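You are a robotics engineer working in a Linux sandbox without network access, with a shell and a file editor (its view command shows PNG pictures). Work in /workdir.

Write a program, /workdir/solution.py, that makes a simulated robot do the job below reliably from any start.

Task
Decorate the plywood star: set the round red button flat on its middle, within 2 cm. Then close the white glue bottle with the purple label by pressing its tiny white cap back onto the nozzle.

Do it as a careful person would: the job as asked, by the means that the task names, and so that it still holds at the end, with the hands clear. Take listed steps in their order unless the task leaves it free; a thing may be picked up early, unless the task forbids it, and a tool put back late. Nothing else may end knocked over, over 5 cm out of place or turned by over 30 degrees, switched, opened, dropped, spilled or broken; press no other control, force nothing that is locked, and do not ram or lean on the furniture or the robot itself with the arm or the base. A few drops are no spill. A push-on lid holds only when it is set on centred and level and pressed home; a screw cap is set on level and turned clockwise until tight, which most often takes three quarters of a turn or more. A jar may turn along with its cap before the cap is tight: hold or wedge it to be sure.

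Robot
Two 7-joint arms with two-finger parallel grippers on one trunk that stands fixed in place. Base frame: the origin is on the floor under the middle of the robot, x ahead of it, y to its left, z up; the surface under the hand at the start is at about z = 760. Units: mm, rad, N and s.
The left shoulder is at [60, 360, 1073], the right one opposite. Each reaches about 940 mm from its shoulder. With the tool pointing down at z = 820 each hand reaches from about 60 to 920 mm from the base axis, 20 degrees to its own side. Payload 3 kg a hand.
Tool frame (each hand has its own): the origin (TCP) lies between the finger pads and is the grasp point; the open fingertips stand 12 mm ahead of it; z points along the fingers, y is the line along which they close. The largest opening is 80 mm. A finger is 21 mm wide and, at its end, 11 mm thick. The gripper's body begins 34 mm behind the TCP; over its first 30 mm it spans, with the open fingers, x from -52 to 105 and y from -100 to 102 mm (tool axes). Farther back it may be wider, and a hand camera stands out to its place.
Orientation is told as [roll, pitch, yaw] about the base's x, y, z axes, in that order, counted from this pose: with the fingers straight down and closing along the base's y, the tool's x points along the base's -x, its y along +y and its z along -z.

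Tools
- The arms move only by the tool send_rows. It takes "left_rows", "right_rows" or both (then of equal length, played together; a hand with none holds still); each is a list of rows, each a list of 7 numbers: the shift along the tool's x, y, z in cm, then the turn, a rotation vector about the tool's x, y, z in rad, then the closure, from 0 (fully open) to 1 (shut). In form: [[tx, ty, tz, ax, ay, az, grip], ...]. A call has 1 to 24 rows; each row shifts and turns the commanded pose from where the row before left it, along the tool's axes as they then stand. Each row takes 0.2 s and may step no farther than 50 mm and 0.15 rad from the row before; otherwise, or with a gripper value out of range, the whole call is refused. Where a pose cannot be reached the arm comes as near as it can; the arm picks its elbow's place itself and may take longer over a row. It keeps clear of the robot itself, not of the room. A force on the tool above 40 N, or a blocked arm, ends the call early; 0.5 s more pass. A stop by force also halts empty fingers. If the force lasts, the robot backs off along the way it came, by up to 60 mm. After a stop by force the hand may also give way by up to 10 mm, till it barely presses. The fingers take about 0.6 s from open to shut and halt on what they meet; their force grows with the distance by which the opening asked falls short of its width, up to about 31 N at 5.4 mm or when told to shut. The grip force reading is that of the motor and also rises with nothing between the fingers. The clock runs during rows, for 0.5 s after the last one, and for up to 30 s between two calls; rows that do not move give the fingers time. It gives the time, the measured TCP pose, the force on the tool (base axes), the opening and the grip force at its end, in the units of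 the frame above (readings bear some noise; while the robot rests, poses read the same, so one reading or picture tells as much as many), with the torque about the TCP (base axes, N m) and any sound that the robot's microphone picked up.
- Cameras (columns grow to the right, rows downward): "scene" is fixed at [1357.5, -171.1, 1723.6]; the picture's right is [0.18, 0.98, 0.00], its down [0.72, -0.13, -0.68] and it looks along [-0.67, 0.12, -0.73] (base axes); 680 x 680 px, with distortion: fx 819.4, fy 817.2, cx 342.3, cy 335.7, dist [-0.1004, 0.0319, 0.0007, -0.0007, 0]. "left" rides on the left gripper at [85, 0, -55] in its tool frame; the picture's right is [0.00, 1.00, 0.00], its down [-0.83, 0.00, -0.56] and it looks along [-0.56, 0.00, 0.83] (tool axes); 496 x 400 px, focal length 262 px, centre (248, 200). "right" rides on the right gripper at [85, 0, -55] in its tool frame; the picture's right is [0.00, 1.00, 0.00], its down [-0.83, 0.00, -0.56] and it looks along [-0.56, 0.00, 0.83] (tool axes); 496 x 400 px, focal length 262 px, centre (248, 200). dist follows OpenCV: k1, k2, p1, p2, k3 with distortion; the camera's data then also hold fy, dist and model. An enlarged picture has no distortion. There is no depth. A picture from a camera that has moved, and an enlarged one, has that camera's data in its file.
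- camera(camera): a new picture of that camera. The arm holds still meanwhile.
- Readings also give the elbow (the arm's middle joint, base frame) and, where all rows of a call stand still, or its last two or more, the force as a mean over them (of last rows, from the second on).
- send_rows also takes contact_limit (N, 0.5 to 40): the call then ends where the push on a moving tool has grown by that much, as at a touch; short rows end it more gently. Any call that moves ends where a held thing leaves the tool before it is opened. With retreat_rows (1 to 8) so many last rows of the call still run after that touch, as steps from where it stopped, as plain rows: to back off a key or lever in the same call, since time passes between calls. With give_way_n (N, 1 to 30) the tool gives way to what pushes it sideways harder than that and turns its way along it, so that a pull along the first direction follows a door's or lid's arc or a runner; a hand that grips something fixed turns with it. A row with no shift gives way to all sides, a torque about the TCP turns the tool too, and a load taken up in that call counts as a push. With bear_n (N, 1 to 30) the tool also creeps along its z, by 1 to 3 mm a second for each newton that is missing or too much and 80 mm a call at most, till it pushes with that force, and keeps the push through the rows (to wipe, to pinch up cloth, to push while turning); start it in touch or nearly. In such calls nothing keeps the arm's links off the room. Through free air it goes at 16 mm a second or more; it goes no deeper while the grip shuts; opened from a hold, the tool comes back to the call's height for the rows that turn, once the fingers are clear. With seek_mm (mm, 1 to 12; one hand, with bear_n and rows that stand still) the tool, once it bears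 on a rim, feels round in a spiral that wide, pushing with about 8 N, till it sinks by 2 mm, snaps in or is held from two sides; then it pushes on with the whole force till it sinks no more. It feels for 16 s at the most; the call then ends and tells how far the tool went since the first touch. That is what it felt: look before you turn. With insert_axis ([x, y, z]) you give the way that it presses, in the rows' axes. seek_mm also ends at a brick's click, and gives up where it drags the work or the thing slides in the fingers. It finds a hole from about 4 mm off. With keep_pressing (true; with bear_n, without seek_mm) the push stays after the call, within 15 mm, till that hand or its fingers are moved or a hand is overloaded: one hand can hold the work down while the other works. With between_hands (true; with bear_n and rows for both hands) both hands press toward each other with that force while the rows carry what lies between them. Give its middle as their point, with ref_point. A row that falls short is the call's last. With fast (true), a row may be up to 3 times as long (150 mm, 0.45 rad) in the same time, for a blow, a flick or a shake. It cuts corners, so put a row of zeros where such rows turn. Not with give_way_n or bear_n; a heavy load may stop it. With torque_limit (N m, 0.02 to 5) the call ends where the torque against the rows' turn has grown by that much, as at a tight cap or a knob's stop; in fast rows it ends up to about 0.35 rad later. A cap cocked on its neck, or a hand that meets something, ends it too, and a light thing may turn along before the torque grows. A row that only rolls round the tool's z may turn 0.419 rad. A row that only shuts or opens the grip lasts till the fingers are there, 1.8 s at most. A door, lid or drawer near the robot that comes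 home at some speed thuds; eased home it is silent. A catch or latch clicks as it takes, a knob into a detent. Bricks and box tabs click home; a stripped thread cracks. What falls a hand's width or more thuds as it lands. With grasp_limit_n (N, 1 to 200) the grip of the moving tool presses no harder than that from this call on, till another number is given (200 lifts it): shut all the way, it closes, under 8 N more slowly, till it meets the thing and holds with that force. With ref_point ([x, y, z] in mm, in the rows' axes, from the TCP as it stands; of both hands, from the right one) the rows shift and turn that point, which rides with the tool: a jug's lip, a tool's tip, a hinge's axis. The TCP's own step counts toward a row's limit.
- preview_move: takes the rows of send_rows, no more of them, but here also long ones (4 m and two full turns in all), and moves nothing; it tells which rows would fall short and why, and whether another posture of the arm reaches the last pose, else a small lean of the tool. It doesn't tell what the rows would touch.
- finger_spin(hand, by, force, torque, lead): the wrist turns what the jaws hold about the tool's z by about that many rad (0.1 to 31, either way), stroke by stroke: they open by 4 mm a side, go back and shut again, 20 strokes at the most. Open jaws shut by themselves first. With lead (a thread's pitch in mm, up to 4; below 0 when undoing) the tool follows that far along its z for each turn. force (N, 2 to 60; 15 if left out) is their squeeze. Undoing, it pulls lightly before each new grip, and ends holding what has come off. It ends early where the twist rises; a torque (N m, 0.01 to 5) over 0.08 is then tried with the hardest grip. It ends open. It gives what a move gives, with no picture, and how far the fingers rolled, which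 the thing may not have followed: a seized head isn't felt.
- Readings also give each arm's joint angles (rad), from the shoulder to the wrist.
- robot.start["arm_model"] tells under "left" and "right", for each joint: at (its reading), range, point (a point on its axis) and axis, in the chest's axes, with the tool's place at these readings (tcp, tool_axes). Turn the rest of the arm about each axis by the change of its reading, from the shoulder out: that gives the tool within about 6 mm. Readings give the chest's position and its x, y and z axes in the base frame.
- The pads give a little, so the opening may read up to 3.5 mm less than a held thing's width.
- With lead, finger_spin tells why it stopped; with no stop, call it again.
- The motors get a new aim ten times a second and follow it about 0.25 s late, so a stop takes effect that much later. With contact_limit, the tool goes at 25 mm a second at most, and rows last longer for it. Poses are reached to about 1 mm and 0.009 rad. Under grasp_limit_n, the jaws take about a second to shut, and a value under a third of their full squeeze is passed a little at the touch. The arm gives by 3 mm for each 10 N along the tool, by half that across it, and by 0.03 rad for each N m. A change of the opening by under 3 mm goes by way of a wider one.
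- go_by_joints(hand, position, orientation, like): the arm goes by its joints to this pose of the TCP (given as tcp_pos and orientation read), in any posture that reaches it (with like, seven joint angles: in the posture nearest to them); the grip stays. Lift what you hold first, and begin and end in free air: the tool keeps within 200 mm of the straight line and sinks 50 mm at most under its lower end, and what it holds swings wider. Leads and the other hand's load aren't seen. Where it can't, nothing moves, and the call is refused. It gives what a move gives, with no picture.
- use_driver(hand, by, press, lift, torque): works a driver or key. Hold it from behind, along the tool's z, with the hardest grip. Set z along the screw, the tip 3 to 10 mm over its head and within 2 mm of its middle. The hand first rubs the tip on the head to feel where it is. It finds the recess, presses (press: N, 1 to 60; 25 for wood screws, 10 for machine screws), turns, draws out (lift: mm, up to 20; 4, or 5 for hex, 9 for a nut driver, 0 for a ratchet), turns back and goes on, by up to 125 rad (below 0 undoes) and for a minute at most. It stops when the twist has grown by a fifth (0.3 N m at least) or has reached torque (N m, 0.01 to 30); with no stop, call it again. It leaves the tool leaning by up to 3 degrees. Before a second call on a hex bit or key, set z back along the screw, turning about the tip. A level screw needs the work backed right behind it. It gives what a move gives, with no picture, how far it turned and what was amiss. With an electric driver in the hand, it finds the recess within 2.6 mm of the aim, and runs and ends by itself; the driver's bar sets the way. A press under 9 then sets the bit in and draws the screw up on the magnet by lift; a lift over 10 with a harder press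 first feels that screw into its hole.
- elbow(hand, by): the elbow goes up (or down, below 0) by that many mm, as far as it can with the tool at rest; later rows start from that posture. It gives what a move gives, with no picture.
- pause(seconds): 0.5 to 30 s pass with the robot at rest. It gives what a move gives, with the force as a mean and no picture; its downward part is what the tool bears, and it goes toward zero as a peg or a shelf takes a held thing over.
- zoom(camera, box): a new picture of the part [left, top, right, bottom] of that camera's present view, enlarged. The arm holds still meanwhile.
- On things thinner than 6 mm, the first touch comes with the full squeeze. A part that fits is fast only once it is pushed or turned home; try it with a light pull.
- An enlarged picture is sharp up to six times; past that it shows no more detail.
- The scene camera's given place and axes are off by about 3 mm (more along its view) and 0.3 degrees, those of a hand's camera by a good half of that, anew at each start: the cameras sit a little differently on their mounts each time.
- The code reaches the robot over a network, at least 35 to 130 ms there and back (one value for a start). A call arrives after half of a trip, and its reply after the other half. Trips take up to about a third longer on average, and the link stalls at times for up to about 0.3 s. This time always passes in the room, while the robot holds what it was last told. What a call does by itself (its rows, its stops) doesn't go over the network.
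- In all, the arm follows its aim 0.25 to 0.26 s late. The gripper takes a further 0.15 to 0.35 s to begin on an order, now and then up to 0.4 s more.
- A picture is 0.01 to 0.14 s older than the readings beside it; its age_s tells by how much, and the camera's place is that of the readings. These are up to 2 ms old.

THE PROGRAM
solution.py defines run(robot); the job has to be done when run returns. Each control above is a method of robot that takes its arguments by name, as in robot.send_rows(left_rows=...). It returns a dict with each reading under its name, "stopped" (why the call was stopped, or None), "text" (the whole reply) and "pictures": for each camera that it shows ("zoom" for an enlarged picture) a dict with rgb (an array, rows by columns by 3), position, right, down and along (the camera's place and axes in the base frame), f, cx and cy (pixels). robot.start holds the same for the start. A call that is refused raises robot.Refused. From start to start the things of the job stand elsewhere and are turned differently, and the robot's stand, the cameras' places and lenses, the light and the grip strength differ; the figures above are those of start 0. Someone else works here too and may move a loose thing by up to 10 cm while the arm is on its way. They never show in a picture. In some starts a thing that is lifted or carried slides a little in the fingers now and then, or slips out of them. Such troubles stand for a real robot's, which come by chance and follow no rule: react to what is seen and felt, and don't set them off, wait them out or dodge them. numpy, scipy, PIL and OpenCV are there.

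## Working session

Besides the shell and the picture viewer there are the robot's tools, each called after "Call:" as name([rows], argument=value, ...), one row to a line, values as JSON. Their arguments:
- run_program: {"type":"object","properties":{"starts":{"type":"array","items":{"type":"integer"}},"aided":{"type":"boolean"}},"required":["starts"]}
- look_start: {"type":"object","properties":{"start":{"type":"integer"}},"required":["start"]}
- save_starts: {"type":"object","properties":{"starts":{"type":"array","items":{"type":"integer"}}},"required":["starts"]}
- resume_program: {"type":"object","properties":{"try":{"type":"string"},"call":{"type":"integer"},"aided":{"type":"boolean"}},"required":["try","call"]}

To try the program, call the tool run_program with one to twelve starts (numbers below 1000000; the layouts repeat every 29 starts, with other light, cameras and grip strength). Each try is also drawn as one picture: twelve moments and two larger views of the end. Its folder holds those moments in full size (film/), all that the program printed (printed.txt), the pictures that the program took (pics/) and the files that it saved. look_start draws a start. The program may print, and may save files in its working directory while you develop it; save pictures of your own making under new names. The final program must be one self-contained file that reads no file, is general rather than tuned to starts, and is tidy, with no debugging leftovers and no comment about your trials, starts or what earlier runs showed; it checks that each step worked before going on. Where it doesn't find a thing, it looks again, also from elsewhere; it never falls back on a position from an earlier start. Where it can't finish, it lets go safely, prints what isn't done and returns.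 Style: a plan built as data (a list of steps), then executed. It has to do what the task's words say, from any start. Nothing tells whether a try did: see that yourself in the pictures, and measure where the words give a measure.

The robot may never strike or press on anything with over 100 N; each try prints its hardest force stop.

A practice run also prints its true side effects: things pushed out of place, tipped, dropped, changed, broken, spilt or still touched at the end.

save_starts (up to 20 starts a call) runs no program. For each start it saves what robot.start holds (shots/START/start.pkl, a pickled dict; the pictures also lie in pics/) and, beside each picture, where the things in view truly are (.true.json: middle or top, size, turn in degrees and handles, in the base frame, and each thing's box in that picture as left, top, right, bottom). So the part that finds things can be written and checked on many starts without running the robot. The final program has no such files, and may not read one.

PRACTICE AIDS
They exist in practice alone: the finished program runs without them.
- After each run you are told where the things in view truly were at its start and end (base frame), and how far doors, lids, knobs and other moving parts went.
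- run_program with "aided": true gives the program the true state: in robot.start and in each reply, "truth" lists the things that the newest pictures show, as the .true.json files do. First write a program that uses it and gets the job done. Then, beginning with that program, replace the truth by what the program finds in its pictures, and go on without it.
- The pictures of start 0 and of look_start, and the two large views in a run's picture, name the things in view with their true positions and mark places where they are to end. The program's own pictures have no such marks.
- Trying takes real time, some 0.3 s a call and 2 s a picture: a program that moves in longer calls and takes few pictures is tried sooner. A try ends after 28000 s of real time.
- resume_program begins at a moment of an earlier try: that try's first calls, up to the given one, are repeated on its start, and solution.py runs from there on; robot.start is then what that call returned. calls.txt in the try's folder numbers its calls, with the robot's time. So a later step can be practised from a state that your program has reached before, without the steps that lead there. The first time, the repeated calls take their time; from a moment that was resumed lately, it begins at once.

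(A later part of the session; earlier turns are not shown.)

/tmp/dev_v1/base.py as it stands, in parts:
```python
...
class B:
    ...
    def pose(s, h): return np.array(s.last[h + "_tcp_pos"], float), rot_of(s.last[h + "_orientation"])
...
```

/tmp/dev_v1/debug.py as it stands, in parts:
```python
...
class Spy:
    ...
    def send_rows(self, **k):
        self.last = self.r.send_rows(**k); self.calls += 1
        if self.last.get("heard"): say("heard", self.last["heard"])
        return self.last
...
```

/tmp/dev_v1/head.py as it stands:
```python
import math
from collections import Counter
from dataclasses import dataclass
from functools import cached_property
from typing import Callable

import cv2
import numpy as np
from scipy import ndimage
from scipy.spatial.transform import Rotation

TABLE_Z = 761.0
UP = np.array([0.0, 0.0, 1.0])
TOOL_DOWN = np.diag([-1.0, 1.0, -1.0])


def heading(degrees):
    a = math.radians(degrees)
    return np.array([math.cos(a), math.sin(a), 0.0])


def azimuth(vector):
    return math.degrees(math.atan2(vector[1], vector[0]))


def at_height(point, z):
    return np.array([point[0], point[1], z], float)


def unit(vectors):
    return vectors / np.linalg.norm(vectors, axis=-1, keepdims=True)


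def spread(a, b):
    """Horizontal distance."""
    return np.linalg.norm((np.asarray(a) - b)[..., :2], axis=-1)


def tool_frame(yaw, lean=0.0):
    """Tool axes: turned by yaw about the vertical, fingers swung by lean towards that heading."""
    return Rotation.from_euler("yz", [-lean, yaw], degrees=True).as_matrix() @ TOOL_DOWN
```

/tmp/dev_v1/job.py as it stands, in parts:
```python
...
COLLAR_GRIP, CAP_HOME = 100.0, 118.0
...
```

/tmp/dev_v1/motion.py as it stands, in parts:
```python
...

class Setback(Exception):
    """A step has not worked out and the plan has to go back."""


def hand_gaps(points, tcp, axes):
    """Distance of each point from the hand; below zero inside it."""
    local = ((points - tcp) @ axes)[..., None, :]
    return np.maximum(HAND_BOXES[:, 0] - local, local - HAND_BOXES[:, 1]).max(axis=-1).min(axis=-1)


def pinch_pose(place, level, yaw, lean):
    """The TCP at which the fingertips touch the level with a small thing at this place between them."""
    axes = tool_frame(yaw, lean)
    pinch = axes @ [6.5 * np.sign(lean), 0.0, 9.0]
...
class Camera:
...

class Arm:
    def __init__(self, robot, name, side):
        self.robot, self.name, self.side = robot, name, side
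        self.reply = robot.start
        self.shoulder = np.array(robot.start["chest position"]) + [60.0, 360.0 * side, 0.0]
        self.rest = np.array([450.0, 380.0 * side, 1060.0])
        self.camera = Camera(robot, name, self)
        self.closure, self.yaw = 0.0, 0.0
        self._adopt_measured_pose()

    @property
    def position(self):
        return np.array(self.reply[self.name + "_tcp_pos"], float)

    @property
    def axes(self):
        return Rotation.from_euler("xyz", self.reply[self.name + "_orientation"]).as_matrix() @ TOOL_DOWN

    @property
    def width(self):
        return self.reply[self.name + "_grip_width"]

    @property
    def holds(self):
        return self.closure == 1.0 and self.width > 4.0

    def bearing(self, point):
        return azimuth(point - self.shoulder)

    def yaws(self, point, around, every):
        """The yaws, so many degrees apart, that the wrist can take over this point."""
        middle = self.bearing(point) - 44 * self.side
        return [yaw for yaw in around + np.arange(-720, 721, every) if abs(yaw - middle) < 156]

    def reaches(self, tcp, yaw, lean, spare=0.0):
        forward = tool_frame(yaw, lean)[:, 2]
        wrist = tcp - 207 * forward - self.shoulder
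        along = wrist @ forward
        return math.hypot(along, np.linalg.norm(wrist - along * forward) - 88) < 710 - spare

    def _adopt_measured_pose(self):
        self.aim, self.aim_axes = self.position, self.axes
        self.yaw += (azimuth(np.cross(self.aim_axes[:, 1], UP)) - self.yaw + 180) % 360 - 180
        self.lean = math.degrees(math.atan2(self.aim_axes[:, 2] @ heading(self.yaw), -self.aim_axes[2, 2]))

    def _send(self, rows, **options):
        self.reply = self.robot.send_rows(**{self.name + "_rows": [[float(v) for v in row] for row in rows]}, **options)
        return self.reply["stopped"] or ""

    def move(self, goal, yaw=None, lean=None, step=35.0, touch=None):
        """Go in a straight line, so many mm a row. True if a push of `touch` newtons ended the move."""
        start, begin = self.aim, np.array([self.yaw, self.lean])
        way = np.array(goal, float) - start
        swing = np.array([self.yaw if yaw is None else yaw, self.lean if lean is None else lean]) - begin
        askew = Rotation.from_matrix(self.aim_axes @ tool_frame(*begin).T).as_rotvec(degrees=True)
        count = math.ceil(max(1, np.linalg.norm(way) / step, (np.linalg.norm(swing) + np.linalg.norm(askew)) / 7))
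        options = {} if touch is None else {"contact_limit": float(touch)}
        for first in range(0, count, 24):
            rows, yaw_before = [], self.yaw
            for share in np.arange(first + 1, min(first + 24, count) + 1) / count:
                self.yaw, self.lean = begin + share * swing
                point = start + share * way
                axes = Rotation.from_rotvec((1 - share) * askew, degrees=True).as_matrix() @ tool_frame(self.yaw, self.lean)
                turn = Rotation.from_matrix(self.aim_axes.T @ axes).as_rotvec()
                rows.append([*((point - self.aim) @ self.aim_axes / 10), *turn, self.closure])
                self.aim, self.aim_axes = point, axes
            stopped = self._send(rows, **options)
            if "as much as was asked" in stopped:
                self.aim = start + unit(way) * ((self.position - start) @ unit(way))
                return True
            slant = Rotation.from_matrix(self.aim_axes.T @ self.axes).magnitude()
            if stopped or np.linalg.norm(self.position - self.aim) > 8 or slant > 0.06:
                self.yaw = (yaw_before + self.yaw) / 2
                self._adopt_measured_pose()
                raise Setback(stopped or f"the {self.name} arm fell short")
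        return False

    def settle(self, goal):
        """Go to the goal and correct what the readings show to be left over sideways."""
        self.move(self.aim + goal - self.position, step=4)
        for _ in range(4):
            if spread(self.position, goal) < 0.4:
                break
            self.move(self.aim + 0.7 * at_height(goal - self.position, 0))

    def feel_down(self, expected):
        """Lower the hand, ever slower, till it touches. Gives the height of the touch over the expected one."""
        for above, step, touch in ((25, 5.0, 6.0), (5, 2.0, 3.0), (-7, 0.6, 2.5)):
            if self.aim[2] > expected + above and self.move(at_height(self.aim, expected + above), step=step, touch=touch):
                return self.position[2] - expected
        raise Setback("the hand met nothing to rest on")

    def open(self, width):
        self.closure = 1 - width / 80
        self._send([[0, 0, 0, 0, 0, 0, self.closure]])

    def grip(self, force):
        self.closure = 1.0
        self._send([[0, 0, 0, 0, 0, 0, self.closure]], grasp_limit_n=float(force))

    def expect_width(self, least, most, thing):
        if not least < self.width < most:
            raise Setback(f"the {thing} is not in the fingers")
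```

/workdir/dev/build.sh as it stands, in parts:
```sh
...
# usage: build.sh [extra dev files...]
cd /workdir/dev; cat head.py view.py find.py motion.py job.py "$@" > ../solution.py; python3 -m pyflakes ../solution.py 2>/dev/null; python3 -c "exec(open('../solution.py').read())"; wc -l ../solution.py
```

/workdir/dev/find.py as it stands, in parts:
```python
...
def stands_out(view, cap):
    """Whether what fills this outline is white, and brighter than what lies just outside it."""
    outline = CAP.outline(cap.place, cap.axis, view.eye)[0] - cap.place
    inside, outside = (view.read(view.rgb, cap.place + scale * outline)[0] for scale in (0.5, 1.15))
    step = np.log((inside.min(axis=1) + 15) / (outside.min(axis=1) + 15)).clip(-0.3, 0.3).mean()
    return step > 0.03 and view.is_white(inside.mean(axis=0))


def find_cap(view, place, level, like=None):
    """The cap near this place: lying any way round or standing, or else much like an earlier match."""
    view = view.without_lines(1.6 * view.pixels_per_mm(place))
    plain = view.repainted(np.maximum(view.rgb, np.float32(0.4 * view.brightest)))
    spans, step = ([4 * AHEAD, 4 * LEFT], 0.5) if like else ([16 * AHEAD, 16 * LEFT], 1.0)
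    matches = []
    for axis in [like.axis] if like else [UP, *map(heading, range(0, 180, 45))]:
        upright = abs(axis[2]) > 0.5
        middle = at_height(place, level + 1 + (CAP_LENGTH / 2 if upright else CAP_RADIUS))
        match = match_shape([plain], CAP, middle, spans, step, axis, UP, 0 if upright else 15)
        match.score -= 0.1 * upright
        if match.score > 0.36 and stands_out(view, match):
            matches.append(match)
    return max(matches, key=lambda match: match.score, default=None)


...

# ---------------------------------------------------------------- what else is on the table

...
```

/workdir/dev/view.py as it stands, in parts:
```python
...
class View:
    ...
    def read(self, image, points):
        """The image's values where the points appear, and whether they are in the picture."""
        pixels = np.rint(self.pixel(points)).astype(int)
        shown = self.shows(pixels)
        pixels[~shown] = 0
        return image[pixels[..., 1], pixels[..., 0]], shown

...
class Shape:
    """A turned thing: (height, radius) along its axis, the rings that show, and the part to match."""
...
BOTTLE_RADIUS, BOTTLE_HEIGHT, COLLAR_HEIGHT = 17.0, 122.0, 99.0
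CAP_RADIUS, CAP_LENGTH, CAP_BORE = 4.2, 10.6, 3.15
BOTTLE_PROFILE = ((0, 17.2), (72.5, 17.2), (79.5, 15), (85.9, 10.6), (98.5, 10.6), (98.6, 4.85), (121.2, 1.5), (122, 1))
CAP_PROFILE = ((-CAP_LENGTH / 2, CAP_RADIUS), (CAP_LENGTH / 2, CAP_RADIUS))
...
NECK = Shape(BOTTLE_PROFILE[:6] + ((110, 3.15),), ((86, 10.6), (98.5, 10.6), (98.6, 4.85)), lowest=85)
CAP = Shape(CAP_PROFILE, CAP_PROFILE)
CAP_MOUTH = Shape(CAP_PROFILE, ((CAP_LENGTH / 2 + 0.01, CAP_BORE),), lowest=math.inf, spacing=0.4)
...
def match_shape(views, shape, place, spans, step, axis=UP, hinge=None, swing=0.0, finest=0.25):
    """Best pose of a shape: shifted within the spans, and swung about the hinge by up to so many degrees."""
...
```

```bash
cd /workdir/dev; python3 - <<'E'
s=open('motion.py').read()
a=s.index('class Arm:')
head=s[:a].replace('''class Setback(Exception):
    """A step has not worked out and the plan has to go back."""
''','''class Setback(Exception):
    """A step has not worked out and the plan has to go back."""


@dataclass(frozen=True)
class Hold:
    """How a thing is taken: the opening before, the widths that mean it is held, the fingertips' gap to the table."""
    thing: str
    opening: float
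    least: float
    most: float
    gap: float = 0.0
''').replace('''

class Setback''','''TOUCHED, SLIPPED, FELL_SHORT = "as much as was asked", "left the tool", "the arm fell short"


class Setback''',1).replace("float)\nTOUCHED","float)\nTOUCHED")
arm='''class Arm:
    """One arm, moved in straight lines. Its aim is the commanded pose, as far as that can be told."""

    def __init__(self, robot, name, side):
        self.robot, self.name, self.side = robot, name, side
        self.reply, self.heard = robot.start, ""
        self.shoulder = np.array(robot.start["chest position"]) + [60.0, 360.0 * side, 0.0]
        self.rest = np.array([450.0, 380.0 * side, 1060.0])
        self.camera = Camera(robot, name, self)
        self.closure, self.yaw = 0.0, 0.0
        self._adopt_measured_pose()

    @property
    def position(self):
        return np.array(self.reply[self.name + "_tcp_pos"], float)

    @property
    def axes(self):
        return Rotation.from_euler("xyz", self.reply[self.name + "_orientation"]).as_matrix() @ TOOL_DOWN

    @property
    def width(self):
        return self.reply[self.name + "_grip_width"]

    @property
    def holds(self):
        return self.closure == 1.0 and self.width > 4.0

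    @property
    def sideways(self):
        return self.lean < -45

    def bearing(self, point):
        return azimuth(point - self.shoulder)

    def yaws(self, point, start, every):
        """The yaws, so many degrees apart, that the wrist can take over this point."""
        middle = self.bearing(point) - 44 * self.side
        return [yaw for yaw in start + np.arange(-720, 721, every) if abs(yaw - middle) < 156]

    def reaches(self, tcp, yaw, lean, spare=0.0):
        forward = tool_frame(yaw, lean)[:, 2]
        wrist = tcp - 207 * forward - self.shoulder
        along = wrist @ forward
        return math.hypot(along, np.linalg.norm(wrist - along * forward) - 88) < 710 - spare

    def _adopt_measured_pose(self):
        self.aim, self.aim_axes = self.position, self.axes
        self.yaw += (azimuth(np.cross(self.aim_axes[:, 1], UP)) - self.yaw + 180) % 360 - 180
        self.lean = math.degrees(math.atan2(self.aim_axes[:, 2] @ heading(self.yaw), -self.aim_axes[2, 2]))

    def _send(self, rows, **options):
        rows = [[float(value) for value in (*row, self.closure)] for row in rows]
        self.reply = self.robot.send_rows(**{self.name + "_rows": rows}, **options)
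        self.heard += self.reply.get("heard") or ""
        return self.reply["stopped"] or ""

    def _follow(self, goal, posture, step, options):
        """Send the rows of a straight move. Gives the reason if it ends early."""
        start, begin = self.aim, np.array([self.yaw, self.lean])
        way, swing = goal - start, posture - begin
        askew = Rotation.from_matrix(self.aim_axes @ tool_frame(*begin).T).as_rotvec()
        turning = np.linalg.norm(swing) + math.degrees(np.linalg.norm(askew))
        count = math.ceil(max(1, np.linalg.norm(way) / step, turning / 7))
        for first in range(0, count, 24):
            rows, yaw_before = [], self.yaw
            for share in np.arange(first + 1, min(first + 24, count) + 1) / count:
                self.yaw, self.lean = begin + share * swing
                point = start + share * way
                axes = Rotation.from_rotvec((1 - share) * askew).as_matrix() @ tool_frame(self.yaw, self.lean)
                turn = Rotation.from_matrix(self.aim_axes.T @ axes).as_rotvec()
                rows.append([*((point - self.aim) @ self.aim_axes / 10), *turn])
                self.aim, self.aim_axes = point, axes
            stopped = self._send(rows, **options)
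            if TOUCHED in stopped:
                self.aim = start + unit(way) * ((self.position - start) @ unit(way))
                return stopped
            offset, slant = self.position - self.aim, Rotation.from_matrix(self.axes @ self.aim_axes.T)
            if stopped or np.linalg.norm(offset) > 8 or slant.magnitude() > 0.06:
                self.yaw = (yaw_before + self.yaw) / 2
                self._adopt_measured_pose()
                return stopped or FELL_SHORT
            if np.linalg.norm(way) > 50 and not options:
                self.aim, self.aim_axes = self.aim + 0.5 * offset, (slant ** 0.3).as_matrix() @ self.aim_axes
        return ""

    def move(self, goal, yaw=None, lean=None, step=35.0, touch=None):
        """Go in a straight line, so many mm a row. True if a push of `touch` newtons ended the move."""
        posture = np.array([self.yaw if yaw is None else yaw, self.lean if lean is None else lean])
        options, held = {} if touch is None else {"contact_limit": float(touch)}, self.holds
        for _ in range(3):
            stopped = self._follow(np.array(goal, float), posture, step, options)
            if not stopped or TOUCHED in stopped:
                return bool(stopped)
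            if stopped != FELL_SHORT and (held or SLIPPED not in stopped):
                break
        raise Setback(stopped)

    def settle(self, goal):
        """Go to the goal and correct what the readings show to be left over sideways."""
        self.move(self.aim + goal - self.position, step=4)
        for _ in range(4):
            if spread(self.position, goal) < 0.4:
                break
            self.move(self.aim + 0.7 * at_height(goal - self.position, 0))

    def feel_down(self, expected):
        """Lower the hand, ever slower, till it touches. Gives the height of the touch over the expected one."""
        for above, step, touch in ((25, 5.0, 6.0), (5, 2.0, 3.0), (-7, 0.6, 2.5)):
            goal = at_height(self.aim, expected + above)
            if self.aim[2] > goal[2] and self.move(goal, step=step, touch=touch):
                return self.position[2] - expected
        raise Setback("the hand met nothing to rest on")

    def ease_off(self, step):
        """Lift the hand by small steps till it no longer presses down."""
        for _ in range(6):
            self.move(self.aim + step * UP)
            if self.reply[self.name + "_ft_force"][2] < 2.5:
                return

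    def open(self, width):
        self.closure = 1 - width / 80
        self._send([np.zeros(6)])

    def grip(self, force):
        self.closure = 1.0
        self._send([np.zeros(6)], grasp_limit_n=float(force))

    def has(self, hold):
        return self.holds and hold.least < self.width < hold.most

    def expect(self, hold):
        if not self.has(hold):
            raise Setback(f"the {hold.thing} is not in the fingers")

    def take_stock(self):
        """Stand still, so that the fingers close on whatever is left in them, and go on from the measured pose."""
        self._send([np.zeros(6)])
        self._adopt_measured_pose()
'''
open('motion.py','w').write(head+arm)
s=open('find.py').read()
s=s.replace("if match.score > 0.36 and stands_out(view, match):","if match.score > 0.36 and (like or stands_out(view, match)):")
s=s.replace('''# ---------------------------------------------------------------- what else is on the table''','''def find_cap_on(view, foot, leeway):
    """How far the cap on the nozzle stands above its home; None if the bare nozzle fits better by the leeway."""
    across, along = unit(np.cross(view.axes[2], UP)), unit(at_height(view.axes[2], 0))
    neck = match_shape([view], NECK, foot, [8 * across, 8 * along], 0.6)
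    if neck.score < 0.3:
        raise Setback("the bottle's neck is not in sight")
    cap = match_shape([view], CAP, neck.place + (CAP_HOME + 2) * UP, [1.5 * across, 5 * UP], 0.5)
    tip = match_shape([view], TIP, neck.place, [1.0 * across, 1.0 * UP], 0.5)
    return cap.place[2] - neck.place[2] - CAP_HOME if cap.score + leeway > tip.score else None


# ---------------------------------------------------------------- what else is on the table''')
open('find.py','w').write(s)
s=open('view.py').read()
s=s.replace("CAP_RADIUS, CAP_LENGTH, CAP_BORE = 4.2, 10.6, 3.15","CAP_RADIUS, CAP_LENGTH, CAP_BORE, CAP_HOME = 4.2, 10.6, 3.15, 118.0")
s=s.replace("CAP = Shape(CAP_PROFILE, CAP_PROFILE)","TIP = Shape(((111, 3.0),) + BOTTLE_PROFILE[-2:], ((121.2, 1.5),), spacing=0.4)\nCAP = Shape(CAP_PROFILE, CAP_PROFILE)")
open('view.py','w').write(s)
# Setback moves to the head of the file
m=open('motion.py').read()
blk='''class Setback(Exception):
    """A step has not worked out and the plan has to go back."""


'''
m=m.replace(blk,'')
open('motion.py','w').write(m)
h=open('head.py').read()
h=h.replace("def heading(",blk+"def heading(").replace("from collections import Counter\n","from collections import Counter\nfrom contextlib import suppress\n")
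open('head.py','w').write(h)
E
sed -n 1,32p motion.py
```

```text
# ---------------------------------------------------------------- arms and cameras

CAMERA_IN_TOOL = np.array([85.0, 0.0, -55.0])
SIGHT_IN_TOOL = np.array([-0.563, 0.0, 0.826])
FINGER_LENGTH, FINGER_WIDTH, FINGER_THICKNESS = 12.0, 21.0, 11.0
HAND_BOXES = np.array([[[-35, -103, -250], [35, 103, -34]],
                       [[-55, -30, -250], [108, 30, -34]],
                       [[-12, -45, -34], [12, 45, FINGER_LENGTH]]], float)
TOUCHED, SLIPPED, FELL_SHORT = "as much as was asked", "left the tool", "the arm fell short"


@dataclass(frozen=True)
class Hold:
    """How a thing is taken: the opening before, the widths that mean it is held, the fingertips' gap to the table."""
    thing: str
    opening: float
    least: float
    most: float
    gap: float = 0.0


def hand_gaps(points, tcp, axes):
    """Distance of each point from the hand; below zero inside it."""
    local = ((points - tcp) @ axes)[..., None, :]
    return np.maximum(HAND_BOXES[:, 0] - local, local - HAND_BOXES[:, 1]).max(axis=-1).min(axis=-1)


def pinch_pose(place, level, yaw, lean):
    """The TCP at which the fingertips touch the level with a small thing at this place between them."""
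    axes = tool_frame(yaw, lean)
```

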